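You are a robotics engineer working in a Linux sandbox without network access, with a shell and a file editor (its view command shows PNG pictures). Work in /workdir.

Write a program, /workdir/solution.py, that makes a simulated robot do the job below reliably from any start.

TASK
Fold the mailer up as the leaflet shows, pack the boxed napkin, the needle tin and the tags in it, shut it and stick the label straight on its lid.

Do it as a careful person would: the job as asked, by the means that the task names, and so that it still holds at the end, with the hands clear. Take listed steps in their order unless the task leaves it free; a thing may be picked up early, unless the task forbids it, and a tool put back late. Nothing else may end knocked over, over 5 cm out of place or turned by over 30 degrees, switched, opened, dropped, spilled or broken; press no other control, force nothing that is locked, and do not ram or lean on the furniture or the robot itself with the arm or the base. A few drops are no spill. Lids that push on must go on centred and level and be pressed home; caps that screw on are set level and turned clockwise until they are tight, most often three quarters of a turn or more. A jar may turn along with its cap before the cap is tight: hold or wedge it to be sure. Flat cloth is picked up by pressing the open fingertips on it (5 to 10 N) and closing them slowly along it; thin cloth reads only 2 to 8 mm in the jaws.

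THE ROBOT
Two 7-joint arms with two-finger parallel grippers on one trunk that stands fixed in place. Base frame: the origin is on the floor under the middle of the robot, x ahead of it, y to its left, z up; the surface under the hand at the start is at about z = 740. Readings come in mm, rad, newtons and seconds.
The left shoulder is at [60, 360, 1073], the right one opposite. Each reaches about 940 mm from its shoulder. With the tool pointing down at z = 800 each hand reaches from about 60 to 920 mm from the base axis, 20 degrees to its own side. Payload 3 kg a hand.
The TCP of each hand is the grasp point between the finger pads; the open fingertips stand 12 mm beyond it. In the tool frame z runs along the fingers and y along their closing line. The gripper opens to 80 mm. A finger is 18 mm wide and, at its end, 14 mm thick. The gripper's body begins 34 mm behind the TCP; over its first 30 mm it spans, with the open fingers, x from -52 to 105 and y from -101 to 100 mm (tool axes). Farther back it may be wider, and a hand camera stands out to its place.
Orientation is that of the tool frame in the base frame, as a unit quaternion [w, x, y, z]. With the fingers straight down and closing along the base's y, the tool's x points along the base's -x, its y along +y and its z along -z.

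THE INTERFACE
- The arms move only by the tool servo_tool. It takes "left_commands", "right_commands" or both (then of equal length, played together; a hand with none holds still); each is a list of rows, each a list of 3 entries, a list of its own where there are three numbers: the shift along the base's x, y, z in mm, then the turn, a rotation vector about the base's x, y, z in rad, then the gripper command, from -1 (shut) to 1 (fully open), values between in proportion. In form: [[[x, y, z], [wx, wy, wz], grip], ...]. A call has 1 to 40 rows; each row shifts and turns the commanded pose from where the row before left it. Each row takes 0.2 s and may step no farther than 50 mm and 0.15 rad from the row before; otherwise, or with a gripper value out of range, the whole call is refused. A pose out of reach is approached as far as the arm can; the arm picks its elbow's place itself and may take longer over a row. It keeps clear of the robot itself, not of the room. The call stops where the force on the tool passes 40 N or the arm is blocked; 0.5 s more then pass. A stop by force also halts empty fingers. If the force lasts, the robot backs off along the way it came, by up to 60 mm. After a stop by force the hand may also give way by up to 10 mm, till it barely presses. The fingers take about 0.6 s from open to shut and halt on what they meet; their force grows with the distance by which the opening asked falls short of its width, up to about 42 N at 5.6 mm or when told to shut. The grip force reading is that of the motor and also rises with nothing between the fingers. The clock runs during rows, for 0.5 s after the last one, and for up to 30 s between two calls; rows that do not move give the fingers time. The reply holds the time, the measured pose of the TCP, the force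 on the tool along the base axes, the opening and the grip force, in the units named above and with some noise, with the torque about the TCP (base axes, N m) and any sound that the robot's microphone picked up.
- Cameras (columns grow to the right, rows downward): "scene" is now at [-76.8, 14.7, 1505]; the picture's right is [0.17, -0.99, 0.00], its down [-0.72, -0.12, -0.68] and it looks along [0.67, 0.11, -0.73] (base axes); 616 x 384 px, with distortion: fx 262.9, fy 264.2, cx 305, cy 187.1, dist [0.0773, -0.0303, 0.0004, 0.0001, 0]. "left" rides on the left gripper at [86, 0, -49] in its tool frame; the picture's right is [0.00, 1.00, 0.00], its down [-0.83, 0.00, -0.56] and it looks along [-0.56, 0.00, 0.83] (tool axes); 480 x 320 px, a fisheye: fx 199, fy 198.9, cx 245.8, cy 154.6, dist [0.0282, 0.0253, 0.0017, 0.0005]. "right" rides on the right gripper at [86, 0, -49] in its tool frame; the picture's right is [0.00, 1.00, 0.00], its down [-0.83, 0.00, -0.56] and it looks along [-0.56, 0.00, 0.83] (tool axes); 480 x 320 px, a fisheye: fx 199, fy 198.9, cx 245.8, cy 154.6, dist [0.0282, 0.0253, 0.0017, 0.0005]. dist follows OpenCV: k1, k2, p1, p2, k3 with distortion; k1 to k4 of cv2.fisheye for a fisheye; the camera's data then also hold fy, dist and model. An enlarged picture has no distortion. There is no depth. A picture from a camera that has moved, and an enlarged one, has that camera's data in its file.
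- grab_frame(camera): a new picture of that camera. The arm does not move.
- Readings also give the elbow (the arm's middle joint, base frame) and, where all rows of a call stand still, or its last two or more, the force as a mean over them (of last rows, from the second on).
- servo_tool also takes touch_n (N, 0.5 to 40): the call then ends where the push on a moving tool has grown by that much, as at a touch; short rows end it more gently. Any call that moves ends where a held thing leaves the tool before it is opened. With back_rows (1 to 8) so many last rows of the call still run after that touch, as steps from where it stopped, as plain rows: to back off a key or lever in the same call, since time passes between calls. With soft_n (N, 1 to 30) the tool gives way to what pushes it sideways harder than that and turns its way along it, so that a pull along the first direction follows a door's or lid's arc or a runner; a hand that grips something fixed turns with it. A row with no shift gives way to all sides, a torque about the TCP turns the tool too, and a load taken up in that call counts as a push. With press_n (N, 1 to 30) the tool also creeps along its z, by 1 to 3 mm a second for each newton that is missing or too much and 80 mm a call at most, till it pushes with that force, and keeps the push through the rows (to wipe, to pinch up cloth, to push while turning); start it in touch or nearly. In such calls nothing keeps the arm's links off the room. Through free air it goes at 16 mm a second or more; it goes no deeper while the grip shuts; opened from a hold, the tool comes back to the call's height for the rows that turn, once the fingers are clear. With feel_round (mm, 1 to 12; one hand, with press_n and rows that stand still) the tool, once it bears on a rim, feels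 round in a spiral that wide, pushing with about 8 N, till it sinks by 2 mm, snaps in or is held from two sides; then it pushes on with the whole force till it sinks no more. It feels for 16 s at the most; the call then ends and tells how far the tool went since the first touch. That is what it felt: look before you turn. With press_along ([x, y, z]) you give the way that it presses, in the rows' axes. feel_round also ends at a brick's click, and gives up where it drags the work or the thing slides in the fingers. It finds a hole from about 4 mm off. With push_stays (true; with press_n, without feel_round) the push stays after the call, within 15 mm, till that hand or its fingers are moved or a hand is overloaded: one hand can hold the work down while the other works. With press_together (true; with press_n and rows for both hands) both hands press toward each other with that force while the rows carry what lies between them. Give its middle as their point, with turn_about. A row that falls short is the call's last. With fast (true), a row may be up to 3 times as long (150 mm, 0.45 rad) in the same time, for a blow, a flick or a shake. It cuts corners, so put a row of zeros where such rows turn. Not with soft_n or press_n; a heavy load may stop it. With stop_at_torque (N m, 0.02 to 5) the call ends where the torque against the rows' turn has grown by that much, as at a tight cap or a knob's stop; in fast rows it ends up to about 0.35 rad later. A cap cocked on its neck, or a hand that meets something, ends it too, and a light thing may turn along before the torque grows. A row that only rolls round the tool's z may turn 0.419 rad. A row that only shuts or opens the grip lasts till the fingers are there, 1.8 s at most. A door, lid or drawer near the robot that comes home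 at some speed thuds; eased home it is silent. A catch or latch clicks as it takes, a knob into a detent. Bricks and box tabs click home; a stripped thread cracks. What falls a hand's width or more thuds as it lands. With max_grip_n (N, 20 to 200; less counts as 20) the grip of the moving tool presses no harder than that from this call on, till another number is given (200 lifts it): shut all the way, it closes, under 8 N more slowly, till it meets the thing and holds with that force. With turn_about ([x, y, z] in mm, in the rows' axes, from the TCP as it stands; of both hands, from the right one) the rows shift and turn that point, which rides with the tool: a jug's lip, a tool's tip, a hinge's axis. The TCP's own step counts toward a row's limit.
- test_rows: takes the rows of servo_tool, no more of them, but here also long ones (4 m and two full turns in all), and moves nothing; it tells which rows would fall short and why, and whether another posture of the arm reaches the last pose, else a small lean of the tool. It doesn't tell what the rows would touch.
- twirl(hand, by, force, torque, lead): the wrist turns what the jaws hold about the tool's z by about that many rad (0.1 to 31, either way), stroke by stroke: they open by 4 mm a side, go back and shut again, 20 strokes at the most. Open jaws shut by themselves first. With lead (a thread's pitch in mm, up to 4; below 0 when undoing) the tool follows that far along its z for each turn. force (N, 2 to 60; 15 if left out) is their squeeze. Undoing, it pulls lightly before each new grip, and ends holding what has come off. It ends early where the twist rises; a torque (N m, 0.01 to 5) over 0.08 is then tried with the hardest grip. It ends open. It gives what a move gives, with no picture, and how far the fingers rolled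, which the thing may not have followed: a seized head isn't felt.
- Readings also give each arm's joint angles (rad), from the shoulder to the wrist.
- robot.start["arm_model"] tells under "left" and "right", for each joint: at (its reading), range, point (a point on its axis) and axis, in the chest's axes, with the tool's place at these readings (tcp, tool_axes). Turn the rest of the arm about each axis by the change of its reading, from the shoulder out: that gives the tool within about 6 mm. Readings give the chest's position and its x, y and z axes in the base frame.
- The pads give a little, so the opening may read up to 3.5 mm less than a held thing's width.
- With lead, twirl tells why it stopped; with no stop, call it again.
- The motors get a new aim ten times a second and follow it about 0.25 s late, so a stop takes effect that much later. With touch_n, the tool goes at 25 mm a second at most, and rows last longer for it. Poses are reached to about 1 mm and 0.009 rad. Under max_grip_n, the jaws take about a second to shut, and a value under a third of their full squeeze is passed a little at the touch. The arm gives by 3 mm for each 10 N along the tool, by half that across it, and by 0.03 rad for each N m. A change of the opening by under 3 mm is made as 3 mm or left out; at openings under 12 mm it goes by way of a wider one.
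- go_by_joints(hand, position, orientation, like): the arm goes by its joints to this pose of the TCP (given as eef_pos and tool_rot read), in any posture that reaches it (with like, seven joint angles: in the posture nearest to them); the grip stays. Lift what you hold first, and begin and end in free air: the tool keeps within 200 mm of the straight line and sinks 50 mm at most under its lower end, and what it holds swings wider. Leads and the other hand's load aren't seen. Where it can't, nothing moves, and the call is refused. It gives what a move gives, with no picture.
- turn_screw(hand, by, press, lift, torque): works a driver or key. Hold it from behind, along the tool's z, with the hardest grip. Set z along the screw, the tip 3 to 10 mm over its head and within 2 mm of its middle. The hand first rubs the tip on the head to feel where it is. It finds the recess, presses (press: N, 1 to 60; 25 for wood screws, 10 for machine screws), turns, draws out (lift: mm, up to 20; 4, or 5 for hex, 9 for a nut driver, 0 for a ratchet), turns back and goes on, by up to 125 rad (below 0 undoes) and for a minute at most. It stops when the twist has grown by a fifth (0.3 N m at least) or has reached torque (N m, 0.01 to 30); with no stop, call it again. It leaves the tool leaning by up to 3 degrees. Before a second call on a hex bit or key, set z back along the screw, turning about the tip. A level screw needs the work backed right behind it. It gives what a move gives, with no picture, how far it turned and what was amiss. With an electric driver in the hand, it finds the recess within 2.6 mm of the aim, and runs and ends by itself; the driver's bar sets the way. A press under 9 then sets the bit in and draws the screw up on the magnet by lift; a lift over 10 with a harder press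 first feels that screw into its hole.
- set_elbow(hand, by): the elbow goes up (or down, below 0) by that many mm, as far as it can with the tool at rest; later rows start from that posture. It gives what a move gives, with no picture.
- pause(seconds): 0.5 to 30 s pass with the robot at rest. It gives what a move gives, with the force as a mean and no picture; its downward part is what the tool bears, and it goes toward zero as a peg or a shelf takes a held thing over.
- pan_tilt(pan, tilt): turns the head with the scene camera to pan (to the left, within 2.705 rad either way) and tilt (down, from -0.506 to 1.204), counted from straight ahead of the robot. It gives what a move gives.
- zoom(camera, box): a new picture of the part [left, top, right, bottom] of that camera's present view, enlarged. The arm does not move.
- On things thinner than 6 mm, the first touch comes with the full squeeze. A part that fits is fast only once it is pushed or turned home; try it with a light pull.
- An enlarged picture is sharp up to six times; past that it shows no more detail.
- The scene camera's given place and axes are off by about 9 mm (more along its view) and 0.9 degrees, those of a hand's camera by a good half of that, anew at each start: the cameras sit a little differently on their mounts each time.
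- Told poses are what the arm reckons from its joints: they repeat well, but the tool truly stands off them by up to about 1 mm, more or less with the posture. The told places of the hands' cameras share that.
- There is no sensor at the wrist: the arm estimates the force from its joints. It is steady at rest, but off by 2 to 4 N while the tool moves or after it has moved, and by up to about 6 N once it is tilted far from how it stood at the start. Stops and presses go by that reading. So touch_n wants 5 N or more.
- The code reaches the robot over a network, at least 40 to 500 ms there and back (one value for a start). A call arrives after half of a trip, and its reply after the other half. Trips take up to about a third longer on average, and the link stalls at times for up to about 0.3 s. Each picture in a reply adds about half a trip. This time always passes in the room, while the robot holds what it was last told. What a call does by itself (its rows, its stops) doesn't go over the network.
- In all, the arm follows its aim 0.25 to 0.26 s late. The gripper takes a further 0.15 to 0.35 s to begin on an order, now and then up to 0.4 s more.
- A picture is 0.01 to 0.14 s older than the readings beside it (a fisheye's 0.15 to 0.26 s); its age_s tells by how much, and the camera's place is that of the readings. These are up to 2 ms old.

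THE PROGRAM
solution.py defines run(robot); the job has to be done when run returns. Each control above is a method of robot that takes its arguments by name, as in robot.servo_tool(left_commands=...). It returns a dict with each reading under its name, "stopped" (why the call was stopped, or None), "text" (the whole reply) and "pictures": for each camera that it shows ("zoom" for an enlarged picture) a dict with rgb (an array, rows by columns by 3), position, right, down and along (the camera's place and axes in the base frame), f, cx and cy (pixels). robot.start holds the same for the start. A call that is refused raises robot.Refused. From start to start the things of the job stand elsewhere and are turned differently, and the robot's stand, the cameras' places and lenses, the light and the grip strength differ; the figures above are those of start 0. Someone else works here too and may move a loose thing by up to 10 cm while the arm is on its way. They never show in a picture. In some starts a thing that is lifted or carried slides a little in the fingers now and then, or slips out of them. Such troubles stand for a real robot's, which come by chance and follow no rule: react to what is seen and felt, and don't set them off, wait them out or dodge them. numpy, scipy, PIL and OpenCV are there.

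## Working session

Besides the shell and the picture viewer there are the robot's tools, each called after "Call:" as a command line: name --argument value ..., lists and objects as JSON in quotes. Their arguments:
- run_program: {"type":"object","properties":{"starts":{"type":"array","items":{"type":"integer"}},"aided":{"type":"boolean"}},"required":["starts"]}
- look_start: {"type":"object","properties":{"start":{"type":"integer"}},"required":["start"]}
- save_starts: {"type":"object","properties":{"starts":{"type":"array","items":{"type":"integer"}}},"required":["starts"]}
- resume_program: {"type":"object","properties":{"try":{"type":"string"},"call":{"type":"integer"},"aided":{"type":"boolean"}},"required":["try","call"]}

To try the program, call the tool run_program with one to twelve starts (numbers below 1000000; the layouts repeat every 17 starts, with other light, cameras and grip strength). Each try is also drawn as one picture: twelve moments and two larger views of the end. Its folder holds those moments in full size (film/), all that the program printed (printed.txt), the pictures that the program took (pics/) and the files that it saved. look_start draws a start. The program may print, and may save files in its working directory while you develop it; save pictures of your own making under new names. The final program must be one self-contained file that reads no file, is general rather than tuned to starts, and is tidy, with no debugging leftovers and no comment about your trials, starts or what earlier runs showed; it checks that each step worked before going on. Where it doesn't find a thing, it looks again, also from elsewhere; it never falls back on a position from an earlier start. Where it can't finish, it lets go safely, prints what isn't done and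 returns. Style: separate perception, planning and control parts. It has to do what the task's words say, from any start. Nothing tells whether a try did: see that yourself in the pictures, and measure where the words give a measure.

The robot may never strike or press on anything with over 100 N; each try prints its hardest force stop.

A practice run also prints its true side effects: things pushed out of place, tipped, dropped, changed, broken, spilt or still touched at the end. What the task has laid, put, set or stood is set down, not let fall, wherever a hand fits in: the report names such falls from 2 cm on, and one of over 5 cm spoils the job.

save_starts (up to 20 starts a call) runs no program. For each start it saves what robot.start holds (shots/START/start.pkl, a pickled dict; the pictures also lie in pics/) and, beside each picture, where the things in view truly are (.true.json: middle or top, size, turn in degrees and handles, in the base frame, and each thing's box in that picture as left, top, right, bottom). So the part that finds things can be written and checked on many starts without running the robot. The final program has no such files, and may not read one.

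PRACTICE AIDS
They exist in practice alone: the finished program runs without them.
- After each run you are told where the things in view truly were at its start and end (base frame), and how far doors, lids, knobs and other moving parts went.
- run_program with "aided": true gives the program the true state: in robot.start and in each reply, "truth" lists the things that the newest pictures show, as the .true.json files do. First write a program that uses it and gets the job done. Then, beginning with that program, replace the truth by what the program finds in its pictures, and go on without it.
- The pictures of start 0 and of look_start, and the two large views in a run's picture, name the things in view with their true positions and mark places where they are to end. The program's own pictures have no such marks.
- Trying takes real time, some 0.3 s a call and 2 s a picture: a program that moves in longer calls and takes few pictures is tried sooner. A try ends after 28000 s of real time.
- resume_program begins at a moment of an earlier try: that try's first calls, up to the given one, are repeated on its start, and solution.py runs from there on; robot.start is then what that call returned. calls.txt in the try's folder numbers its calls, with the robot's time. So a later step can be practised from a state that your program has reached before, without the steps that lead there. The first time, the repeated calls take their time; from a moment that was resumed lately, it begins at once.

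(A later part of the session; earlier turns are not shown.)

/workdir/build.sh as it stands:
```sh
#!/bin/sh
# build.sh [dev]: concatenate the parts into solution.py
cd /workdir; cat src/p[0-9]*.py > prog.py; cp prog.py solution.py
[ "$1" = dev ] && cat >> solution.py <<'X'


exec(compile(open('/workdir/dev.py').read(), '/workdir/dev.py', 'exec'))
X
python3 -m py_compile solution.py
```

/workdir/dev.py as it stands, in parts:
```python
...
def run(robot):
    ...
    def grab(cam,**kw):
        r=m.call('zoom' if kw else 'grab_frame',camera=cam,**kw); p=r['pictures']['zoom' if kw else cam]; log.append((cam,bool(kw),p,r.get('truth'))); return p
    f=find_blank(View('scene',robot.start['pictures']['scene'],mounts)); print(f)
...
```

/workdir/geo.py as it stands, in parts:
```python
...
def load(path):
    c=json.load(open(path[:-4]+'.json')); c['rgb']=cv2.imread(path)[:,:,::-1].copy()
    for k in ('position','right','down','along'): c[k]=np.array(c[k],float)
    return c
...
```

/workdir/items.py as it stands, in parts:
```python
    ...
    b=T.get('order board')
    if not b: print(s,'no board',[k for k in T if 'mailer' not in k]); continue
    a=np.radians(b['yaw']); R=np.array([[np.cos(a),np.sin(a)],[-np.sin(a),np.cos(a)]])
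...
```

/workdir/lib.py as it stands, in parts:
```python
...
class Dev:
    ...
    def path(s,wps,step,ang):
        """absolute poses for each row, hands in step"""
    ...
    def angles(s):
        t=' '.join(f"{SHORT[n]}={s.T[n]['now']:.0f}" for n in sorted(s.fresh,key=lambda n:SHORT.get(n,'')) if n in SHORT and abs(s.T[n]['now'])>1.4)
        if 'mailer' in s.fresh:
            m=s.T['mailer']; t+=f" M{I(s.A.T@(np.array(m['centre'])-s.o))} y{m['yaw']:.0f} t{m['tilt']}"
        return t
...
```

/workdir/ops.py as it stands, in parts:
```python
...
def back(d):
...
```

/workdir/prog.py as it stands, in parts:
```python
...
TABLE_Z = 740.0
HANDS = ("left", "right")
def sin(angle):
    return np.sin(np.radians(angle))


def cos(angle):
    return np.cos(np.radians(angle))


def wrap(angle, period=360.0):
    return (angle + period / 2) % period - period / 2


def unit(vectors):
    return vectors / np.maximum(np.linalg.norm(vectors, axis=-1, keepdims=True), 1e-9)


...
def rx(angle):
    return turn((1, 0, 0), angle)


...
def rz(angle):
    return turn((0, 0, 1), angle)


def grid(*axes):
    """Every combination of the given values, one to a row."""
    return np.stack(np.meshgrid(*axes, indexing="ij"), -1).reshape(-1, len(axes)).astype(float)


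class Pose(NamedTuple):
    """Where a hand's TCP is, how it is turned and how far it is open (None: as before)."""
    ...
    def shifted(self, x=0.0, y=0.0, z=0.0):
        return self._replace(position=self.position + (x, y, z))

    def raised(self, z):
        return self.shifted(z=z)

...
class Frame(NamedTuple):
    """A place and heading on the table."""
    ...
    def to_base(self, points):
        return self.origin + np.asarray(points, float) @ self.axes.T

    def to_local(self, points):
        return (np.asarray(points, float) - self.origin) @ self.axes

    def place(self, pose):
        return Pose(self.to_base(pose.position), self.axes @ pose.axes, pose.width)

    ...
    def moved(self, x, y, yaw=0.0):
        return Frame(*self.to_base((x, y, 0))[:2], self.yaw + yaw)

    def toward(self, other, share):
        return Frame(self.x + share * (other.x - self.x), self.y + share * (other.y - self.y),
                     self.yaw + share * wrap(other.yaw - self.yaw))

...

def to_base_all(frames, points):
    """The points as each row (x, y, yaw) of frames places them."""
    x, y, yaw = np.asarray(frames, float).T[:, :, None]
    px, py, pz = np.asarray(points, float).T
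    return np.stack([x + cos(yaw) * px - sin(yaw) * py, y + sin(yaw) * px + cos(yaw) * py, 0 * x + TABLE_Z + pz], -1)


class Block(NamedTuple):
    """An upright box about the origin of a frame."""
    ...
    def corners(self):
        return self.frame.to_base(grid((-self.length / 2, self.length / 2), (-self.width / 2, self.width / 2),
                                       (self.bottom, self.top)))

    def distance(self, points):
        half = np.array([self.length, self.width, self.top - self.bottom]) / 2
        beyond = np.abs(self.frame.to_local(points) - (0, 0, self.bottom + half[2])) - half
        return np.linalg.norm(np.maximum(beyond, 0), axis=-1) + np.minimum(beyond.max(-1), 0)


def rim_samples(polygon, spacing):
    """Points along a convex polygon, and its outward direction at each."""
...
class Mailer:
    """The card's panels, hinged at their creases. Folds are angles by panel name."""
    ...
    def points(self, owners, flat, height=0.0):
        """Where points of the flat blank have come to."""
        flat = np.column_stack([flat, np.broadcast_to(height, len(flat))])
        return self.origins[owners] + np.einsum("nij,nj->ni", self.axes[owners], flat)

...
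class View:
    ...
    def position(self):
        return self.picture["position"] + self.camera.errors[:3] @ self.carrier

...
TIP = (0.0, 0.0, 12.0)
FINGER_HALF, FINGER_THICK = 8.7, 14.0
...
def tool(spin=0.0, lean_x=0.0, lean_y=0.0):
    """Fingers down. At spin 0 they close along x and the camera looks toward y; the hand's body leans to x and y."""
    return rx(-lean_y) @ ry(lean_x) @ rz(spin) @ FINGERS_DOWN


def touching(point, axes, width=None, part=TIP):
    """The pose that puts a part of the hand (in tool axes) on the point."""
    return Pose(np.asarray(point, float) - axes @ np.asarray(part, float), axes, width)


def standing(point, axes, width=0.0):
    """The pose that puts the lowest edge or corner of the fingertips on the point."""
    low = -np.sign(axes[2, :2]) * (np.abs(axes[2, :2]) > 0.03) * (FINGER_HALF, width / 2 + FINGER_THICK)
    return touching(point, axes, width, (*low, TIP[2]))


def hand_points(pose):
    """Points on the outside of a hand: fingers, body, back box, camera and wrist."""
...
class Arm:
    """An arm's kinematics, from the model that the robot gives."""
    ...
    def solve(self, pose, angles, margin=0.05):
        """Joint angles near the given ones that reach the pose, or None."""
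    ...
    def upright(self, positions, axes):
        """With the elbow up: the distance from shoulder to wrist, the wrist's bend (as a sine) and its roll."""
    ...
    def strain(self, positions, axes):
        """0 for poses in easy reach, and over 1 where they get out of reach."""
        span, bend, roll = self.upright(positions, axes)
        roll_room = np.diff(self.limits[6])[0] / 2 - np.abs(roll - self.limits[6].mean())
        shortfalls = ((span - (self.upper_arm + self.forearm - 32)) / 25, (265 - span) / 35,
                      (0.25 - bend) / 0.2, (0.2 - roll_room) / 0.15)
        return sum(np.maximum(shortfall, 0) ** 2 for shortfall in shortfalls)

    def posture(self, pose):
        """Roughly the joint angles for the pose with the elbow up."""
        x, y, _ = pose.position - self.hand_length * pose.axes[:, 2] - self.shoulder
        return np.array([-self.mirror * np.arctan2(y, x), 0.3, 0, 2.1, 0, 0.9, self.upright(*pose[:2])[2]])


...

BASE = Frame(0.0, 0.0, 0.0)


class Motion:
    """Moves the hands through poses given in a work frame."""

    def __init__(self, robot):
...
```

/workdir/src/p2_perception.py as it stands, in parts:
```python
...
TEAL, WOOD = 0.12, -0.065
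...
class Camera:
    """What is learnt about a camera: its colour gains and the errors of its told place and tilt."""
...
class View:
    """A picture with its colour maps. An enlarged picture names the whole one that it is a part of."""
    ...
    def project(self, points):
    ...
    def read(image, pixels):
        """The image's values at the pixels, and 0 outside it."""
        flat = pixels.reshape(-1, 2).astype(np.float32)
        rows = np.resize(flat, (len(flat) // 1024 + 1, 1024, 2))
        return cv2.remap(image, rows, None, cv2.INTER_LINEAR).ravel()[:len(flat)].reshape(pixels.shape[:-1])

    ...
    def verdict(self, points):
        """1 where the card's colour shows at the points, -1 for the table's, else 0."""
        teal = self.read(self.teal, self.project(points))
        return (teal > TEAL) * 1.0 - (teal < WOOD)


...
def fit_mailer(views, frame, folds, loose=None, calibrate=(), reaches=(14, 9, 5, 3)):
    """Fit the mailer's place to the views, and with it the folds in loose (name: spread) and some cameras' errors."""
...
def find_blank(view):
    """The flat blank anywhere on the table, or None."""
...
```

View /workdir/view/s.png

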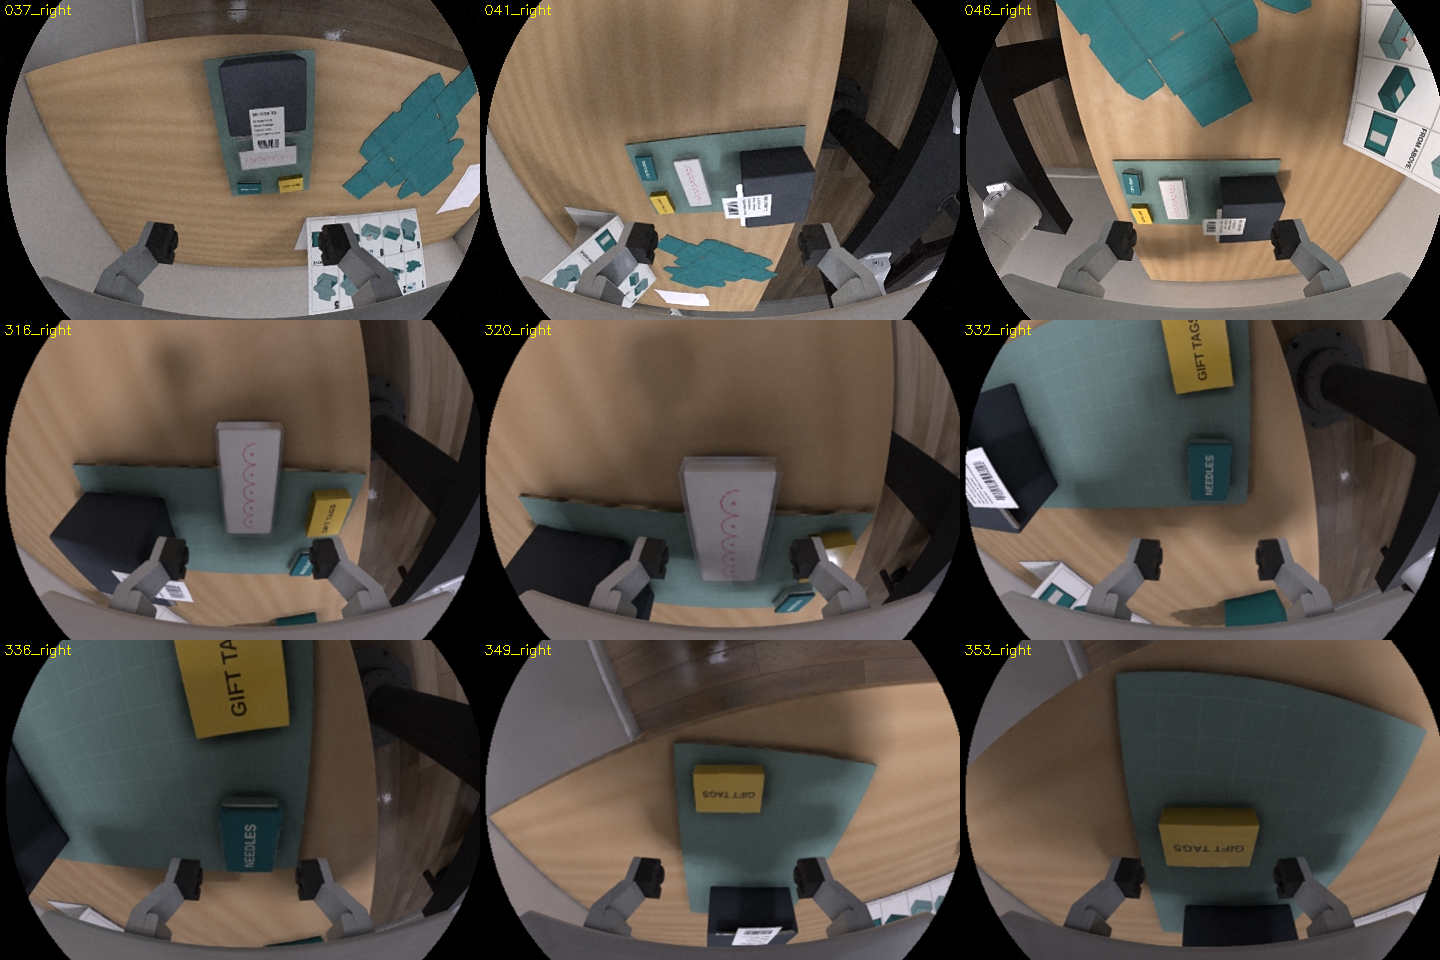

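```bash
cd /workdir/src && cat >> p1_geometry.py <<'E'


BOARD_TOP, FEEDER_TOP, ITEM_HEIGHT = 6.0, 81.0, 16.0
LABEL_WIDTH, LABEL_LENGTH = 50.0, 75.0
ITEMS = {"boxed napkin": (120.0, 50.0), "needle tin": (55.0, 33.0), "tags": (55.0, 38.0)}


def feeder_under(label):
    """The feeder, given the label that it offers. The label's free end points along its -y."""
    return Block(label.frame.moved(0, 46), 120.0, 118.0, BOARD_TOP, FEEDER_TOP)
E
cat >> p2_perception.py <<'E'


def likeness(view, name):
    """For each pixel, from -1 to 1: does it look like that thing?"""
    wood = view.light[(view.teal < WOOD) & (view.yellow > 0.08)]
    light = view.light / (np.percentile(wood, 70) if len(wood) > 200 else np.percentile(view.light, 80))
    pale = [(0.06 - view.yellow) / 0.03, (view.teal + 0.07) / 0.03]
    signs = {"board": [(view.teal + 0.04) / 0.04],
             "feeder": [(0.5 - light) / 0.1, (0.1 - view.teal) / 0.03, (0.03 - view.yellow) / 0.03],
             "tags": [(view.yellow - 0.175) / 0.035],
             "needle tin": [(view.teal - 0.105) / 0.04],
             "boxed napkin": [(0.014 - view.teal) / 0.02, (light - 0.5) / 0.1, *pale],
             "label": [(0.07 - view.teal) / 0.05, (light - 0.72) / 0.25, *pale]}[name]
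    return np.clip(np.min(signs, 0), -1, 1).astype(np.float32)


def block_scores(view, image, block, frames, bands):
    """For each row of frames, from -1 to 1: how well the block's silhouette fits the image."""
    rim, outward = rim_samples(Block(BASE, *block[1:]).corners()[[0, 2, 6, 4], :2], max(block.length / 10, 2 * bands[0]))
    edge = to_base_all(frames, np.column_stack([rim, np.full(len(rim), block.top)]))
    out = to_base_all(frames, np.column_stack([rim + outward, np.full(len(rim), block.top)])) - edge
    edge[..., 2] -= (((view.position - edge) * out).sum(-1) > 0) * (block.top - block.bottom)
    pixels = view.project(edge)
    across = view.project(edge + out) - pixels
    steps = [view.read(image, pixels - band * across) - view.read(image, pixels + band * across) for band in bands]
    return np.mean(steps, (0, 2)) / 2


def find_block(views, name, block, span=12.0, turns=8.0):
    """The block at its best place within span and turns of where it was, and how well it fits there."""
    images = [likeness(view, name) for view in views]
    step = min(block.width / 6, max(span / 4, 1.5))
    while True:
        turn_step = np.degrees(step / (0.5 * max(block.length, block.width)))
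        shifts = step * np.arange(-np.ceil(span / step), np.ceil(span / step) + 1)
        frames = block.frame + grid(shifts, shifts, np.linspace(-turns, turns, 1 + 2 * round(turns / turn_step)))
        bands = (max(1.0, step), max(2.5, 2 * step))
        scores = np.concatenate([np.mean([block_scores(view, image, block, part, bands)
                                          for view, image in zip(views, images)], 0)
                                 for part in np.array_split(frames, len(frames) // 4000 + 1)])
        block = block._replace(frame=Frame(*frames[scores.argmax()]))
        if step < 0.6:
            return block, np.mean([block_scores(view, image, block, [block.frame], (3.0, 5.0))
                                   for view, image in zip(views, images)])
        span, turns, step = 1.5 * step, min(turns, 1.5 * turn_step), step / 2.5


def find_board(view):
    """The order board, with its y toward the feeder's end, or None."""
    cells = grid(np.arange(300, 1000, 8), np.arange(-620, 300, 8), [TABLE_Z + ITEM_HEIGHT])
    yellow = view.read(likeness(view, "tags"), view.project(cells)) > 0.5
    if not yellow.any():
        return None
    near = Frame(*np.median(cells[yellow, :2], 0), 0.0)
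    board, score = find_block([view], "board", Block(near, 190.0, 320.0, 0.0, BOARD_TOP), span=240, turns=90)
    dark = likeness(view, "feeder")
    top = grid(np.linspace(-50, 50, 7), np.linspace(50, 145, 7), [FEEDER_TOP])
    frame = max((board.frame.moved(0, 0, flip) for flip in (0, 180)),
                key=lambda frame: view.read(dark, view.project(frame.to_base(top))).mean())
    return board._replace(frame=frame) if score > 0.4 else None


class Room:
    """A map of the table: its front edge, and how far each spot is from walls and things other than the job's."""

    CELL, CORNER, SIZE = 8.0, np.array([200.0, -900.0]), (120, 205)

    def __init__(self, scene, views, blank, board):
        cells = grid(*(self.CORNER[k] + self.CELL * np.arange(self.SIZE[k]) for k in (0, 1)), [TABLE_Z])
        x, y = cells[:, :2].T.reshape(2, *self.SIZE)
        near_blank = cv2.dilate(self._paint(blank.to_base(Mailer({}).rim()), Mailer.OWNER), np.ones((5, 5))) > 0
        near_board = board.distance(cells).reshape(self.SIZE) < 30
        lit = scene.read(scene.light * (scene.teal < WOOD), scene.project(cells)).reshape(self.SIZE)
        profile = np.percentile(lit[:, np.abs(y[0]) < 560], 70, axis=1)
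        self.edge = x[np.argmax(profile > 0.78 * np.median(profile[40:70])), 0]
        wood = np.any([view.verdict(cells) < 0 for view in views], 0).reshape(self.SIZE)
        taken = ~(wood | near_blank | near_board)
        first = np.argmax(x[:, 0] > self.edge + 30)
        taken[:first] = taken[first] & (y[0] < -400)
        taken = cv2.morphologyEx(taken.astype(np.uint8), cv2.MORPH_OPEN, np.ones((4, 4)))
        labels = cv2.connectedComponents(taken)[1]
        tall = (taken > 0) & np.isin(labels, np.concatenate([labels[-1], labels[:, 0]]))
        self._to_any, self._to_tall = self._distances(taken > 0), self._distances(tall)

    def _paint(self, points, owners):
        mask = np.zeros(self.SIZE, np.uint8)
        for owner in set(owners):
            cv2.fillPoly(mask, [np.round(self._cells(points[owners == owner])).astype(np.int32)], 1)
        return mask

    def _cells(self, points):
        return ((points[..., :2] - self.CORNER) / self.CELL)[..., ::-1]

    def _distances(self, mask):
        outside, inside = (cv2.distanceTransform(part.astype(np.uint8), cv2.DIST_L2, 5) for part in (~mask, mask))
        return (outside - inside - 0.5) * self.CELL

    def clearance(self, points):
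        cells = np.clip(self._cells(points), 0, np.array(self.SIZE[::-1]) - 1)
        over_flat_things = np.maximum(View.read(self._to_any, cells), 3 * (points[..., 2] - TABLE_Z - 10))
        return np.minimum(View.read(self._to_tall, cells), over_flat_things)
E
python3 - <<'E'
s=open('p6_control.py').read().replace("BASE = Frame(0.0, 0.0, 0.0)\n\n\n","",1).replace("====\n\nclass","====\n\n\nclass"); open('p6_control.py','w').write(s)
s=open('p1_geometry.py').read().replace("\n\ndef to_base_all","\n\nBASE = Frame(0.0, 0.0, 0.0)\n\n\ndef to_base_all",1); open('p1_geometry.py','w').write(s)
E
cd ..; ./build.sh dev; cat > /tmp/t3.py <<'E'
import sys; sys.path.insert(0,'/workdir')
from prog import *
import prog,pickle,json,time
np.set_printoptions(precision=1,suppress=True,linewidth=200)
ims=[]; out={}
for s in range(17):
    st=pickle.load(open(f'/workdir/shots/{s}/start.pkl','rb')); C={k:Camera(st['pictures'][k]) for k in ('scene','left','right')}
    T={t['name']:t for k in C for t in json.load(open(f'/workdir/shots/{s}/pics/000_{k}.true.json'))['things']}; TF=lambda n:Frame(*T[n]['centre'][:2],T[n]['yaw'])
    V=[View(C[k],st['pictures'][k]) for k in C]; f=find_blank(V[0])
    g=fit_mailer(V,f,{},calibrate=tuple(C.values()),reaches=(45,25,14,8,5,3)); t=time.time()
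    b=find_board(V[0]); t1=time.time()-t
    if b is None: print(s,'no board'); continue
    err=lambda f,n,p=180:np.array([f.x-TF(n).x,f.y-TF(n).y,wrap(f.yaw-TF(n).yaw,p)])
    txt=f'{s} M{err(g.frame,"mailer")} B{err(b.frame.moved(0,50),"label",360)}'
    l,sc=find_block(V[2:],'label',Block(b.frame.moved(0,50),50,75,81,81),span=20); txt+=f' L{err(l.frame,"label")}{sc:.2f}'; things={'board':b,'label':l}
    for n,(a,w) in ITEMS.items():
        k,sc=find_block(V[2:],n,Block(b.frame.moved(0,-80),a,w,6,22),span=150,turns=90); txt+=f' {n[:3]}{err(k.frame,n)}{sc:.2f}'; things[n]=k._replace(frame=TF(n))
    R=Room(V[0],V,g.frame,b); print(txt.replace('  ',' '),R.edge,'%.1f %.1f'%(t1,time.time()-t))
    things['label']=l._replace(frame=TF('label')); out[s]=(st,TF('mailer'),R,things)
    im=np.clip(np.stack([R._to_any,R._to_tall,R._to_tall],-1)*2+60,0,255).astype(np.uint8); im[int((R.edge-200)/8)]=(0,0,255); im[R._paint(g.frame.to_base(Mailer({}).rim()),Mailer.OWNER)>0]=(120,120,0); im=im[::-1,::-1].copy(); cv2.putText(im,str(s),(2,14),0,.5,(0,0,255),1); ims.append(im)
ims+=[im*0]*3; pickle.dump(out,open('/workdir/state/rooms.pkl','wb'))
cv2.imwrite('/workdir/view/s.png',np.vstack([np.hstack(ims[i:i+6]) for i in range(0,18,6)]))
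E
python3 /tmp/t3.py
```

```text
0 M[ 8. -2.2 -0.3] B[ 9. -6. -0.7] L[ 4.3 -6.3 -0.7]0.75 box[ 4.1 -6.7 -1. ]0.60 nee[ 2.8 -7.9 1.3]0.64 tag[ 8.7 -6.4 -1.3]0.73 408.0 0.0 0.4
1 M[2.8 4.1 0.1] B[ 2.8 0.5 -0.4] L[4.1 0.8 0.1]0.79 box[ 3.3 -0.3 0.4]0.67 nee[ 46.2 -88. -40.3]0.15 tag[ 1.7 -0.1 -1.2]0.34 352.0 0.0 0.4
2 M[-1.8 -1.3 0.3] B[ 3.5 -4.4 0.8] L[-2. -4.4 1. ]0.90 box[-1.3 -4.2 0.5]0.83 nee[5.4 2.1 0.7]0.49 tag[-0.5 -1.4 0.5]0.76 392.0 0.0 0.4
3 M[3. 2.5 0.3] B[5.8 0.6 0.4] L[-4.5 -5.7 -1. ]0.49 box[ 2.7 0.3 -3.8]0.40 nee[-183.9 -104.1  68.5]0.00 tag[26.1 15.8 59.3]0.02 448.0 0.0 0.4
4 M[ 2.4 -0.9 0.7] B[ 6.7 -1.3 0.8] L[-0.4 -4.3 -0.8]0.69 box[ 2.7 -4.3 1.7]0.66 nee[ 0.8 -4.  4.4]0.61 tag[ 5.6 0.1 -1.3]0.65 304.0 0.0 0.4
5 M[ 5.  2.9 -0.3] B[ -14.  25.4 -179.2] L[ 4.8 -0.3 -0.3]0.93 box[3.5 0.2 0. ]0.95 nee[ -24.5 -408.2  69. ]0.00 tag[231.9 -44.1 52.4]0.01 352.0 0.0 0.4
6 M[13.8 0.1 -0.3] B[13.7 -0.1 -0. ] L[ 9.9 -1.7 -0. ]0.90 box[ 9.6 -2.4 0.3]0.88 nee[17.2 -0.2 0.4]0.70 tag[11.6 -1.4 0.9]0.95 408.0 0.0 0.3
7 no board
8 M[13.6 6.7 -0.8] B[13.5 6.1 -0.5] L[ 8.5 5.3 -0.9]0.85 box[ 7.1 2.1 -0.1]0.54 nee[17.4 5.7 -1.5]0.58 tag[12.8 5.2 -0.9]0.70 464.0 0.0 0.4
9 M[5.1 5.3 0.4] B[11.4 3.  0.8] L[4.2 3.8 0.4]0.57 box[4. 1.6 4.4]0.46 nee[19.5 -0.8 4.7]0.43 tag[12.5 1.1 10.4]0.63 504.0 0.0 0.3
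10 M[10.9 -2.9 0.2] B[10.9 -4.  0.3] L[ 9.2 -4.8 0.3]0.97 box[11.7 -5.7 -0.4]0.82 nee[13.9 1.2 0.8]0.57 tag[10. -3.6 0.1]0.86 312.0 0.0 0.3
11 M[19.2 1.9 -0.3] B[19.7 0.9 -0.2] L[17.1 -0.8 -0.7]0.89 box[16.1 -0.7 -1.6]0.82 nee[16.1 1. -0.5]0.92 tag[14.1 0.8 -0.5]0.98 416.0 0.0 0.4
12 M[ 4.4 2.4 -0. ] B[ 4.8 -1.2 -0.5] L[ 0.6 -2.9 0.4]0.86 box[ 2.5 -1.6 0.5]0.89 nee[10.4 5.  0.8]0.47 tag[ 4.3 -0.  0.8]0.78 352.0 0.0 0.4
13 M[-1.  3.3 -0.1] B[ -21.7  12.3 -179.8] L[2.3 0. 0.2]0.93 box[155.5 -33.6 87.6]0.39 nee[ 80.9 -305.3  68.4]0.00 tag[ 113.8 -215.4  55.4]0.00 400.0 0.0 0.4
14 no board
15 M[4.4 3.8 0.5] B[7.2 3.6 0.4] L[ 2.8 3.5 -0.7]0.85 box[ 1.6 1.7 -0.3]0.92 nee[1.8 2.6 0.9]0.94 tag[1.6 1.3 1. ]0.91 352.0 0.0 0.4
16 M[ 0.3 -0.4 -0.1] B[-0.4 -2.8 -0.6] L[-2.2 -1.6 -1.1]0.95 box[-2.5 -2. -0.8]0.93 nee[-0.7 -0.6 -0.9]0.96 tag[-1.8 -2.8 0.1]0.12 296.0 0.0 0.3
```

View /workdir/view/s.png

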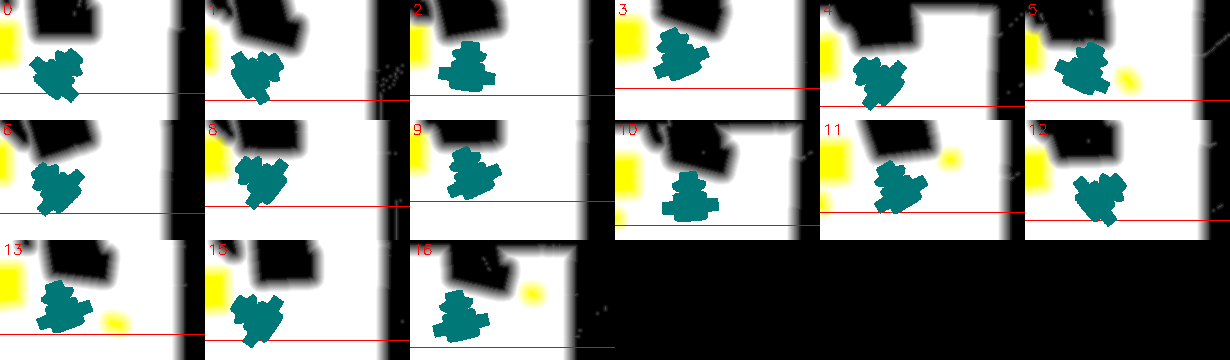

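```bash
cd /workdir/src && python3 - <<'E'
s=open('p2_perception.py').read()
a=s.index('def find_board'); b=s.index('class Room')
s=s[:a]+'''def find_board(view):
    """The order board, with its y toward the feeder, or None."""
    frames = grid(np.arange(380, 900, 14), np.arange(-450, 60, 14), np.arange(-180, 180, 10))
    patches = (("feeder", 1, grid((-44, 44), (52, 95, 140), [FEEDER_TOP])),
               ("feeder", 1, grid((-20, 20), (108, 140), [FEEDER_TOP])),
               ("label", 1, grid((-12, 12), (28, 50, 72), [FEEDER_TOP])),
               ("board", 1, grid((-80, 0, 80), (-145, -90), [BOARD_TOP])),
               ("board", -1, grid((-115, 115), (-170, -100), [0])))
    scores = sum(sign * view.read(likeness(view, name), view.project(to_base_all(frames, points))).mean(1)
                 for name, sign, points in patches)
    board = Block(Frame(*frames[scores.argmax()]), 190.0, 320.0, 0.0, BOARD_TOP)
    board, score = find_block([view], "board", board, span=24, turns=12)
    return board if scores.max() > 2.5 and score > 0.4 else None


'''+s[b:]
open('p2_perception.py','w').write(s)
E
cat > p4_moves.py <<'E'


# =============================================================================
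# Planning: the ways of the hands round the card, in the mailer's frame
# =============================================================================

SIDES = {"left": -1, "right": 1}
OTHER = {"left": "right", "right": "left"}


class Task(NamedTuple):
    """A piece of work: where the mailer best lies for it, the hands' key poses and the spots that need the table."""

    nominal: Frame
    poses: list
    borne: list = ()


def between(points, count):
    """Evenly spaced points along each leg of a polyline, without its start."""
    points = np.array(points, float)
    return [a + (b - a) * k / count for a, b in zip(points, points[1:]) for k in range(1, count + 1)]


class Flap:
    """Fingertip poses round a flap that lies flat, by the angle to which it is lifted about its crease."""

    def __init__(self, crease, outward, length, width):
        self.crease, self.axes = np.array([*crease, 0.0]), rz(outward + 90)
        self.length, self.width = length, width
        self.outward = -self.axes[:, 1]

    def pose(self, inward, height, lean, part=(-FINGER_HALF, 0, TIP[2])):
        return touching(self.crease + self.axes @ (0, inward, height), self.axes @ tool(0, 0, -lean), self.width, part)

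    def _edge(self, angle):
        return -self.length * cos(angle) - 1.5 * sin(angle), 1.5 - 1.5 * cos(angle) + self.length * sin(angle)

    def at_edge(self, angle, push, height):
        """The fingertips' side against the flap's edge."""
        inward, up = self._edge(angle)
        return self.pose(inward + push, up + height, -1.5)

    def off_edge(self, angle):
        return self.pose(-(self.length + 8) * cos(angle), (self.length + 8) * sin(angle), -1.5)

    def under(self, angle, lean, push):
        """The fingers reaching down past the edge, which slides on them."""
        inward, up = self._edge(angle)
        return self.pose(inward + push + 18 * sin(lean), max(up - 18 * cos(lean), 1 + 17.4 * sin(lean)), lean)

    def on_face(self, angle, radius, lean):
        """The fingertips against the flap's outer face."""
        off = 1.5 + FINGER_HALF * abs(sin(angle + lean))
        return self.pose(-radius * cos(angle) - off * sin(angle), 1.5 + radius * sin(angle) - off * cos(angle), lean, TIP)


class Crease(NamedTuple):
    """How one hand folds a flap past its place, so that it springs back to rest, while the other holds the card."""

    panel: str
    hand: str
    flap: Flap
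    hold: Pose
    end: float
    rest: float
    radius: float
    leans: tuple
    push: float = 12.0

    def ready(self):
        return {self.hand: self.flap.at_edge(0, -9, 0), OTHER[self.hand]: self.hold}

    def sweep(self):
        return [self.flap.under(angle, self.leans[0], push) for angle, push in [(20, -6)] + [(a, 0.5) for a in range(20, 77, 5)]]

    def over(self):
        return [self.flap.on_face(angle, np.interp(angle, (80, 130), (self.flap.length - 18, self.radius)),
                                  np.interp(angle, (80, 125), self.leans))
                for angle in np.linspace(80, self.end, int((self.end - 80) / 7) + 2)]

    def pressed(self, beyond, depth):
        return self.flap.on_face(self.end + beyond, self.radius, self.leans[1]).raised(-depth)

    def release(self):
        return [self.flap.on_face(angle, self.radius + 2, self.leans[1])
                for angle in np.linspace(self.end - 20, self.rest - 18, 5)]

    def task(self, nominal):
        poses = [(self.hand, pose) for pose in (self.ready()[self.hand], self.sweep()[-1], self.over()[-1])]
        spots = [pose.position + pose.axes @ (0, side * (pose.width / 2 + 7), 12)
                 for pose in self.ready().values() for side in (-1, 1)]
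        return Task(nominal, poses + [(OTHER[self.hand], self.hold)], spots)


def holding(x, y, axes, width):
    return standing((x, y, Mailer.CARD), axes, width)


CREASES = {crease.panel: crease for crease in (
    Crease("left inner", "left", Flap((-158, 0), 180, 65.5, 44), holding(55, 0, tool(90, 25), 50), 170, 90, 42, (0, 0)),
    Crease("right inner", "right", Flap((158, 0), 0, 65.5, 44), holding(-15, 0, tool(-90, -8), 50), 170, 90, 42, (0, 20)),
    Crease("right wing", "right", Flap((77, 175), 0, 56.4, 2), holding(-45, 175, tool(-90, -25), 40), 170, 95, 38, (0, 25)),
    Crease("left wing", "left", Flap((-77, 175), 180, 56.4, 2), holding(45, 175, tool(90, 25), 2), 170, 95, 38, (0, 25)),
    Crease("tuck", "left", Flap((0, 216.4), 90, 60, 44), holding(0, 138, tool(0, 0, -25), 50), 122, 67, 40, (22, 25)),
    Crease("front", "right", Flap((0, -51.5), -90, 65, 44), holding(0, 38, tool(-180, 0, 25), 50), 150, 88, 46, (22, 28), 13))}
FRONT_STOP = Flap((-25, -51.5), -90, 65, 44)


def in_corner(sx, sy, axes, slack=3.0):
    """Shut fingers on the table in the notch between an ear and an outer wall of the flat blank."""
    face = grid(np.linspace(-FINGER_HALF, FINGER_HALF, 5), np.linspace(-14, 14, 5), [TIP[2]]) @ axes.T
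    floor = face[:, 2].min()
    extent = (face[face[:, 2] < floor + 2, :2] * (sx, sy)).min(0)
    return Pose(np.array([*((np.array([132.4, 52.5]) + slack - extent) * (sx, sy)), -floor]), axes, 0.0)


def on_handle(hand, formed=False, lean=0.0, width=0.0):
    """A pinch on the upright inner wall of the hand's side, or on that side of the formed box."""
    side = SIDES[hand]
    if formed:
        return touching((side * 85, -10, 50), tool(), width)
    return touching((side * (159.5 + 34.5 * sin(lean)), 0, 1.5 + 34.5 * cos(lean) - lean / 3), tool(0, side * lean), width)


def on_wing(back, lid, x=-77.0, height=22.0, width=0.0, spin=-180):
    """A pinch on a folded wing, which steers the lid and the back wall by their angles."""
    hinge = np.array([x, 51.5 + 65 * cos(back), 1.5 + 65 * sin(back)])
    return Pose(hinge + rx(back + lid) @ (0, 50, height), rx(back + lid) @ tool(spin), width)


def wing_path(*angles):
    return [on_wing(back, lid) for back, lid in between(angles, 6)]


class Ear:
    """One finger wipes an ear of an upright wall inward, and then presses it onto that wall."""

    RADIUS = 32.0

    def __init__(self, hand, end):
        self.sx, self.sy = SIDES[hand], 1 if end == "back" else -1
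        self.panel = f"{hand} {end} ear"
        self.width = 62.0 if end == "back" else 32.0
        self.crease = np.array([self.sx * 85, self.sy * 51.5, 38])

    def _point(self, angle, radius, off):
        return self.crease + (self.sx, self.sy, 0) * (rz(-angle) @ (radius, off, 0))

    def wipe(self, angle, off=1.5, width=None):
        width = width or (self.width if self.sy > 0 else 16.0)
        return touching(self._point(angle, self.RADIUS, off - width / 2), tool(self.sx * self.sy * (90 - angle)), width)

    def press(self, angle):
        radius = self.RADIUS - np.interp(angle, (90, 130, 172), (FINGER_HALF, 4, 2))
        point = self._point(angle, radius, 1.5) - (self.sx * self.width / 2, self.sy * FINGER_HALF, 0)
        return touching(point, tool(), self.width)

    def ready(self):
        return self.wipe(0, 50, 76)

    def close_in(self):
        return [self.wipe(0, off, max(width, self.width)) for off, width in ((42, 68), (34, 62), (26, 46), (18, 32))] \
            + [self.wipe(0, 10), self.wipe(0)]

    def quarter(self):
        return [self.wipe(angle) for angle in range(10, 91, 10)]

    def over(self):
        return [self.press(90)] + [self.press(angle) for angle in range(90, 180, 8)] + [self.press(176).shifted(y=self.sy * 7)]

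    def release(self):
        return [self.press(angle) for angle in range(170, 89, -20)]


class Side:
    """Raising an outer wall, rolling its inner wall in over the ears and pressing the tab home."""

    def __init__(self, hand):
        self.side = SIDES[hand]

    def lift(self, angle, lean, width=0.0, reach=36.0):
        """A pinch on the inner wall, with the outer wall at the angle."""
        x, z = 88.2 + 72.1 * cos(angle) - reach * sin(lean), 1.5 + 72.1 * sin(angle) + reach * cos(lean)
        return touching((self.side * x, 22, z), tool(0, -self.side * lean), width)

    def outer_finger(self, x, z, width, lean=0.0):
        return touching((self.side * x, 6, z), tool(0, self.side * lean), width, (0, -self.side * width / 2, TIP[2]))

    def palm(self, z, lean, width=15.0):
        return touching((self.side * 84, 6, z), tool(0, self.side * lean), width, (0, 0, -34))

    def front_hold(self, angle=91.0, width=0.0):
        """The other hand's pinch on the front wall."""
        tilt = rx(90 - angle)
        return touching((0, -51.5, 1.5) + tilt @ (-self.side * 48, 0, 44.5), tilt @ tool(self.side * 90, -self.side * 34), width)

    def raising(self):
        return [self.lift(angle, min(0, (40 - angle) * 0.6)) for angle in range(8, 89, 8)]

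    def _inner_finger(self, x, z):
        return self.outer_finger(x + FINGER_THICK + 62, z, 62)

    def behind(self):
        return [self._inner_finger(165, 140), self._inner_finger(165, 98)]

    def rolling(self):
        return [self._inner_finger(x, z) for x, z in ((110, 100), (60, 100), (42, 92), (32, 78))]

    def straddling(self):
        return [self.outer_finger(31 + FINGER_THICK + width, z, width) for z, width in ((60, 62), (50, 52), (40, 46), (29, 45))]

    def squeezing(self):
        return [self.outer_finger(90, 29, width, 2) for width in (45, 40, 35, 30, 25, 20, 15, 15, 15)]


def round_lid(angle, radius, edge, lean=0.0):
    """A corner of the shut fingers about the lid's hinge: angle 0 is straight back, edge 1 the corner toward the back."""
    return touching((0, 51.5 + radius * cos(angle), 66.5 + radius * sin(angle)), tool(-90, 0, lean), 0.0,
                    (0, FINGER_THICK * edge, TIP[2]))


def on_lid(z):
    """The hand's flank on the lid's front, with the fingers before the box."""
    return touching((0, -56, z), tool(-90, 0, -2), 0.0, (0, 25, -34))


WALL_HOLD = touching((89.7, 0, 68), tool(90, 35), 66.0, (-1, 0, TIP[2]))


def crease_task(nominal, *panels):
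    tasks = [CREASES[panel].task(nominal) for panel in panels]
    return Task(nominal, sum((task.poses for task in tasks), []), sum((task.borne for task in tasks), []))


def back_task():
    front = CREASES["front"].task(Frame(500, 220, -35))
    wing = [("left", on_wing(*angles)) for angles in ((0, 0), (65, -72), (160, -145))]
    return front._replace(poses=front.poses + wing + [("right", FRONT_STOP.pose(-14, 12, 30))])


def ears_task(hand):
    poses = [(hand, pose) for ear in (Ear(hand, "back"), Ear(hand, "front"))
             for pose in (ear.ready(), ear.wipe(90), ear.press(176))]
    nominal = Frame(500, 215, -65) if hand == "right" else Frame(500, 230, -105)
    return Task(nominal, poses + [(OTHER[hand], on_handle(OTHER[hand], lean=12))], [(0, 0, 0)])


def side_task(hand):
    side = Side(hand)
    poses = [(hand, pose) for pose in (side.lift(0, 0, 50), side.raising()[-1], side.behind()[-1], side.palm(55, -9))]
    return Task(Frame(530, 210, -90), poses + [(OTHER[hand], side.front_hold(82, 50))], grid((-88, 88), (-35,), (0,)))


def box_task():
    poses = [("left", pose) for pose in (round_lid(16, 150, -1), round_lid(178, 106, 1, -10), on_lid(63))]
    poses += [("right", WALL_HOLD), ("right", touching((20, 0, 24), tool(90), 55))]
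    return Task(Frame(540, 200, -90), poses, grid((-88, 88), (-45,), (0,)))
E
cat > p5_planner.py <<'E'


# =============================================================================
# Planning: where to work, and how to take things
# =============================================================================

class Planner:
    """Weighs poses by the arms' reach and by the room that the hands and the card have."""

    def __init__(self, arms, room, things):
        self.arms, self.room, self.things = arms, room, things

    def crowding(self, points, margin, blocks=None):
        """0 for a set of points that has the margin all round, and 1 where it touches."""
        gap = self.room.clearance(points).min(-1)
        for block in self.things.values() if blocks is None else blocks:
            gap = np.minimum(gap, block.distance(points).min(-1))
        return (np.maximum(margin - gap, 0) / margin) ** 2

    def hand_cost(self, hand, pose, frames, margin=20.0, blocks=None):
        """What speaks against a pose, in each row of frames."""
        points = to_base_all(frames, np.vstack([pose.position, pose.position + pose.axes.T, hand_points(pose)]))
        axes = np.swapaxes(points[:, 1:4] - points[:, :1], 1, 2)
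        return self.arms[hand].strain(points[:, 0], axes) + self.crowding(points[:, 4:], margin, blocks)

    def card_cost(self, frames, folds):
        """What speaks against the mailer lying in each row of frames."""
        rim = Mailer(folds).rim()
        middle = to_base_all(frames, [rim.mean(0)])[:, 0, 0]
        return self.crowding(to_base_all(frames, rim[::4]), 15.0) + (np.maximum(self.room.edge + 75 - middle, 0) / 25) ** 2

    def task_cost(self, task, frames, folds):
        cost = self.card_cost(frames, folds)
        cost += (np.maximum(self.room.edge + 22 - to_base_all(frames, task.borne)[..., 0].min(1), 0) / 20) ** 2
        return cost + sum(self.hand_cost(hand, pose, frames) for hand, pose in task.poses)

    def placement(self, task, folds, now):
        """Where the mailer is to lie for the task: now, if that is about as good as any place."""
        def cost(frames):
            off = np.column_stack([frames[:, :2] - task.nominal[:2], wrap(frames[:, 2] - task.nominal.yaw)])
            way = sum(self.card_cost(np.array([now.toward(Frame(*frame), share) for frame in frames]), folds)
                      for share in (0.4, 0.7))
            return ((off / (70, 70, 14)) ** 2).sum(1) + 6 * self.task_cost(task, frames, folds) + way

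        frames = task.nominal + grid(np.arange(-75, 126, 25), np.arange(-100, 126, 25), np.arange(-24, 25, 8))
        frames = frames[cost(frames).argmin()] + grid((-16, -8, 0, 8, 16), (-16, -8, 0, 8, 16), (-5, -2.5, 0, 2.5, 5))
        costs = cost(frames)
        return now if cost(np.array([now]))[0] < costs.min() + 0.7 else Frame(*frames[costs.argmin()])

    def cage(self, now, goal):
        """A pose for each hand, in opposite notches of the flat blank, that can take it to the goal."""
        way = np.array([now.toward(goal, share) for share in np.linspace(0, 1, 5)])
        options = []
        for diagonal in (-1, 1):
            chosen, total = {}, 0.0
            for hand, side in SIDES.items():
                away = unit(now.to_local(self.arms[hand].shoulder)[:2])
                poses = [(in_corner(side, side * diagonal, tool(spin, *(lean * away))), lean)
                         for spin in (0, 90, 180, 270) for lean in (0, 12, 24)]
                costs = [self.hand_cost(hand, pose, way).max() + lean / 25 + 0.1 * self._twist(hand, pose, way)
                         for pose, lean in poses]
                chosen[hand], total = poses[np.argmin(costs)][0], total + min(costs)
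            options.append((total, diagonal, chosen))
        return min(options)[2]

    def _twist(self, hand, pose, way):
        """How far the wrist is rolled from the middle of its range on a way; a jump over its stop counts heavily."""
        arm = self.arms[hand]
        rolls = np.array([arm.posture(Frame(*frame).place(pose))[6] for frame in way])
        return np.abs(rolls - arm.limits[6].mean()).max() + 100 * (np.ptp(rolls) > np.pi)

    def carrier(self, now, goal, hands, formed=False):
        """The hand that can best slide the mailer to the goal."""
        way = np.array([now.toward(goal, share) for share in np.linspace(0, 1, 4)])
        return min(hands, key=lambda hand: self.hand_cost(hand, on_handle(hand, formed), way).max())
E
cd ..; ./build.sh dev; python3 /tmp/t3.py | grep -E '^(5|7|13|14) |no'; cat > /tmp/t4.py <<'E'
import sys; sys.path.insert(0,'/workdir')
from prog import *
import prog,pickle,json,time
R=pickle.load(open('/workdir/state/rooms.pkl','rb'))
A=Frame(500,210,-90)
for s,(st,now,room,things) in R.items():
    things['feeder']=feeder_under(things['label']); P=Planner({h:Arm(st,h) for h in HANDS},room,things); folds={}; txt=f'{s:2d} e{room.edge:.0f}'; t=time.time()
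    for name,task,after in (('in',crease_task(A,'left inner','right inner'),{'left inner':90,'right inner':90}),('wi',crease_task(A,'right wing','left wing'),{'left wing':95,'right wing':95}),('tu',crease_task(Frame(500,220,-35),'tuck'),{'tuck':67}),
        ('ba',back_task(),{'front':88,'back':85,'lid':-88}),('eR',ears_task('right'),{'right front ear':92,'right back ear':92}),('eL',ears_task('left'),{'left front ear':92,'left back ear':92}),('sR',side_task('right'),{'right outer':90,'right top':90}),('sL',side_task('left'),{'left outer':90,'left top':90}),('bx',box_task(),{})):
        g=P.placement(task,folds,now); c=P.task_cost(task,np.array([g]),folds)[0]
        if name=='in':
            cg=P.cage(now,g); way=np.array([now.toward(g,k) for k in np.linspace(0,1,5)]); txt+=' cage'+','.join('%.1f'%P.hand_cost(h,p,way).max()+('L' if p.axes[2,2]>-.99 else '') for h,p in cg.items())+' w%.1f'%P.card_cost(way,{}).max()
        txt+=f' {name}'+('=' if g is now else '%d,%d,%d'%g)+(f'[{c:.1f}]' if c>0.25 else ''); now=g; folds.update(after)
    print(txt,'%.0fs'%(time.time()-t))
E
python3 /tmp/t4.py
```

```text
5 M[ 5.  2.9 -0.3] B[6.6 0.4 0.5] L[ 5.1 -0.4 -0. ]0.93 box[3.5 0.4 0.1]0.95 nee[5.4 2.6 0.1]0.88 tag[4.5 0.1 0.6]0.91 352.0 0.1 0.5
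7 M[-1.3 1.4 0.4] B[ 3.2 -2.4 -0.1] L[-3.4 -3.7 0.7]0.53 box[-1.6 -4.6 0.1]0.79 nee[ 3.4 -5.5 1.6]0.71 tag[ 0.6 -4. -0.4]0.78 448.0 0.1 0.5
13 M[-1.  3.3 -0.1] B[3.3 3. 0.2] L[ 2.5 -0.2 0.2]0.93 box[-0.1 -1.8 -0.5]0.92 nee[ 0. -1.  0.6]0.84 tag[ 0.1 -1.2 -0. ]0.98 400.0 0.1 0.5
14 M[ 3.9 -1.9 0.4] B[10.2 -4.1 0.5] L[ 2.7 -3.6 0. ]0.69 box[-0.5 -7.2 -0.3]0.70 nee[14. -6. -1.6]0.54 tag[ 8.5 -4.9 -1.7]0.70 456.0 0.1 0.5
 0 e408 cage0.0,0.0 w0.0 in491,210,-90 wi= tu475,195,-35 ba550,253,-21 eR509,206,-62 eL500,230,-105 sR530,210,-90 sL= bx= 4s
 1 e352 cage0.0,0.0 w0.0 in483,235,-92 wi450,252,-87 tu475,195,-35 ba517,279,-48 eR509,206,-62 eL500,230,-105 sR521,218,-90 sL= bx482,208,-87 4s
 2 e392 cage0.0,0.0 w0.0 in500,210,-90 wi= tu475,195,-35 ba533,279,-45 eR509,206,-62 eL500,230,-105 sR530,210,-90 sL= bx= 4s
 3 e448 cage0.0,0.0 w0.0 in508,210,-90 wi492,210,-90 tu492,186,-37 ba550,253,-21 eR509,206,-62 eL500,230,-105 sR530,210,-90 sL= bx= 4s
 4 e304 cage0.1,0.0 w0.0 in500,235,-90 wi491,210,-90 tu475,195,-35 ba517,279,-48 eR509,206,-62 eL500,230,-105 sR530,210,-90 sL= bx473,175,-90 4s
 5 e352 cage0.0,0.0 w0.0 in491,218,-90 wi= tu475,195,-35 ba517,279,-48 eR509,206,-62 eL500,230,-105 sR530,210,-90 sL= bx506,200,-90 4s
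 6 e408 cage0.0,0.0 w0.0 in500,252,-90 wi492,210,-90 tu475,195,-35 ba550,253,-21 eR509,206,-62 eL500,230,-105 sR530,210,-90 sL= bx= 4s
 7 e448 cage0.0,0.0 w0.0 in508,210,-90 wi492,210,-90 tu492,186,-37 ba550,253,-21 eR509,206,-62 eL500,230,-105 sR530,210,-90 sL= bx= 4s
 8 e464 cage0.0,0.0L w0.0 in517,277,-90 wi492,210,-90 tu508,170,-38 ba567,254,-24 eR509,206,-62 eL509,230,-105 sR530,210,-90 sL= bx= 4s
 9 e504 cage0.0,0.0 w0.0 in559,210,-90 wi533,194,-95 tu550,137,-35 ba608,220,-24 eR550,198,-65 eL550,230,-105 sR564,210,-90 sL= bx= 4s
10 e312 cage0.0,0.0 w0.0 in500,210,-90 wi475,219,-92 tu475,195,-35 ba517,279,-48 eR509,206,-62 eL500,230,-105 sR530,210,-90 sL= bx482,209,-84 4s
11 e416 cage0.0,0.0 w0.0 in500,210,-90 wi= tu475,195,-35 ba550,253,-21 eR509,206,-62 eL500,230,-105 sR530,210,-90 sL= bx= 4s
12 e352 cage0.0,0.0 w0.0 in500,210,-90 wi= tu475,195,-35 ba509,279,-48 eR509,206,-62 eL500,230,-105 sR530,210,-90 sL= bx= 4s
13 e400 cage0.0,0.0 w0.0 in500,210,-90 wi= tu475,195,-35 ba550,253,-21 eR509,206,-62 eL500,230,-105 sR530,210,-90 sL= bx= 4s
14 e456 cage0.0,0.0 w0.0 in509,210,-90 wi475,277,-98 tu500,178,-37 ba558,245,-21 eR509,206,-62 eL500,230,-105 sR530,210,-90 sL= bx= 4s
15 e352 cage0.0,0.2 w0.1 in466,218,-92 wi442,251,-84 tu475,195,-35 ba509,279,-48 eR509,206,-62 eL500,230,-105 sR521,210,-92 sL539,210,-90 bx506,200,-90 4s
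16 e296 cage0.0,0.0 w0.0 in508,252,-87 wi467,210,-93 tu475,195,-35 ba509,279,-48 eR509,206,-62 eL500,230,-105 sR530,210,-90 sL= bx473,208,-82 4s
```

```bash
cd /workdir; cat > /tmp/t5.py <<'E'
import sys; sys.path.insert(0,'/workdir')
from prog import *
import pickle
st=pickle.load(open('/workdir/shots/13/start.pkl','rb')); arms={h:Arm(st,h) for h in HANDS}; A=Frame(500,210,-90)
for n,t in (('in',crease_task(A,'left inner','right inner')),('wi',crease_task(A,'right wing','left wing')),('tu',crease_task(Frame(500,220,-35),'tuck')),('ba',back_task()),('eR',ears_task('right')),('eL',ears_task('left')),('sR',side_task('right')),('sL',side_task('left')),('bx',box_task())):
    for h,p in t.poses:
        g=t.nominal.place(p); a=arms[h]; c=a.strain(*g[:2])
        if c>0.02: q=a.solve(g,a.posture(g)); print(n,h,'%.2f'%c,'span %.0f bend %.2f roll %.2f'%a.upright(*g[:2]),p.position.round(),None if q is None else q.round(2))
E
python3 /tmp/t5.py
```

```text
tu right 1.79 span 721 bend 0.79 roll -0.04 [  0. 141.  18.] None
ba right 0.10 span 557 bend 0.19 roll -0.14 [  0. -18.  37.] [ 0.9   0.83  0.03  1.84  0.07 -0.02 -0.11]
ba right 11.38 span 628 bend -0.42 roll -3.06 [-25. -79.  18.] [ 0.98  0.83  0.15  1.77  1.7  -0.16 -1.65]
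eR right 0.13 span 536 bend 0.70 roll 1.93 [117. -64.  50.] [ 0.8   0.64 -0.    1.94  0.    0.56  1.93]
sL right 0.03 span 548 bend 0.22 roll 0.96 [ 55. -59.  55.] [ 0.51  0.76  0.5   1.92  1.22 -0.03  1.1 ]
```

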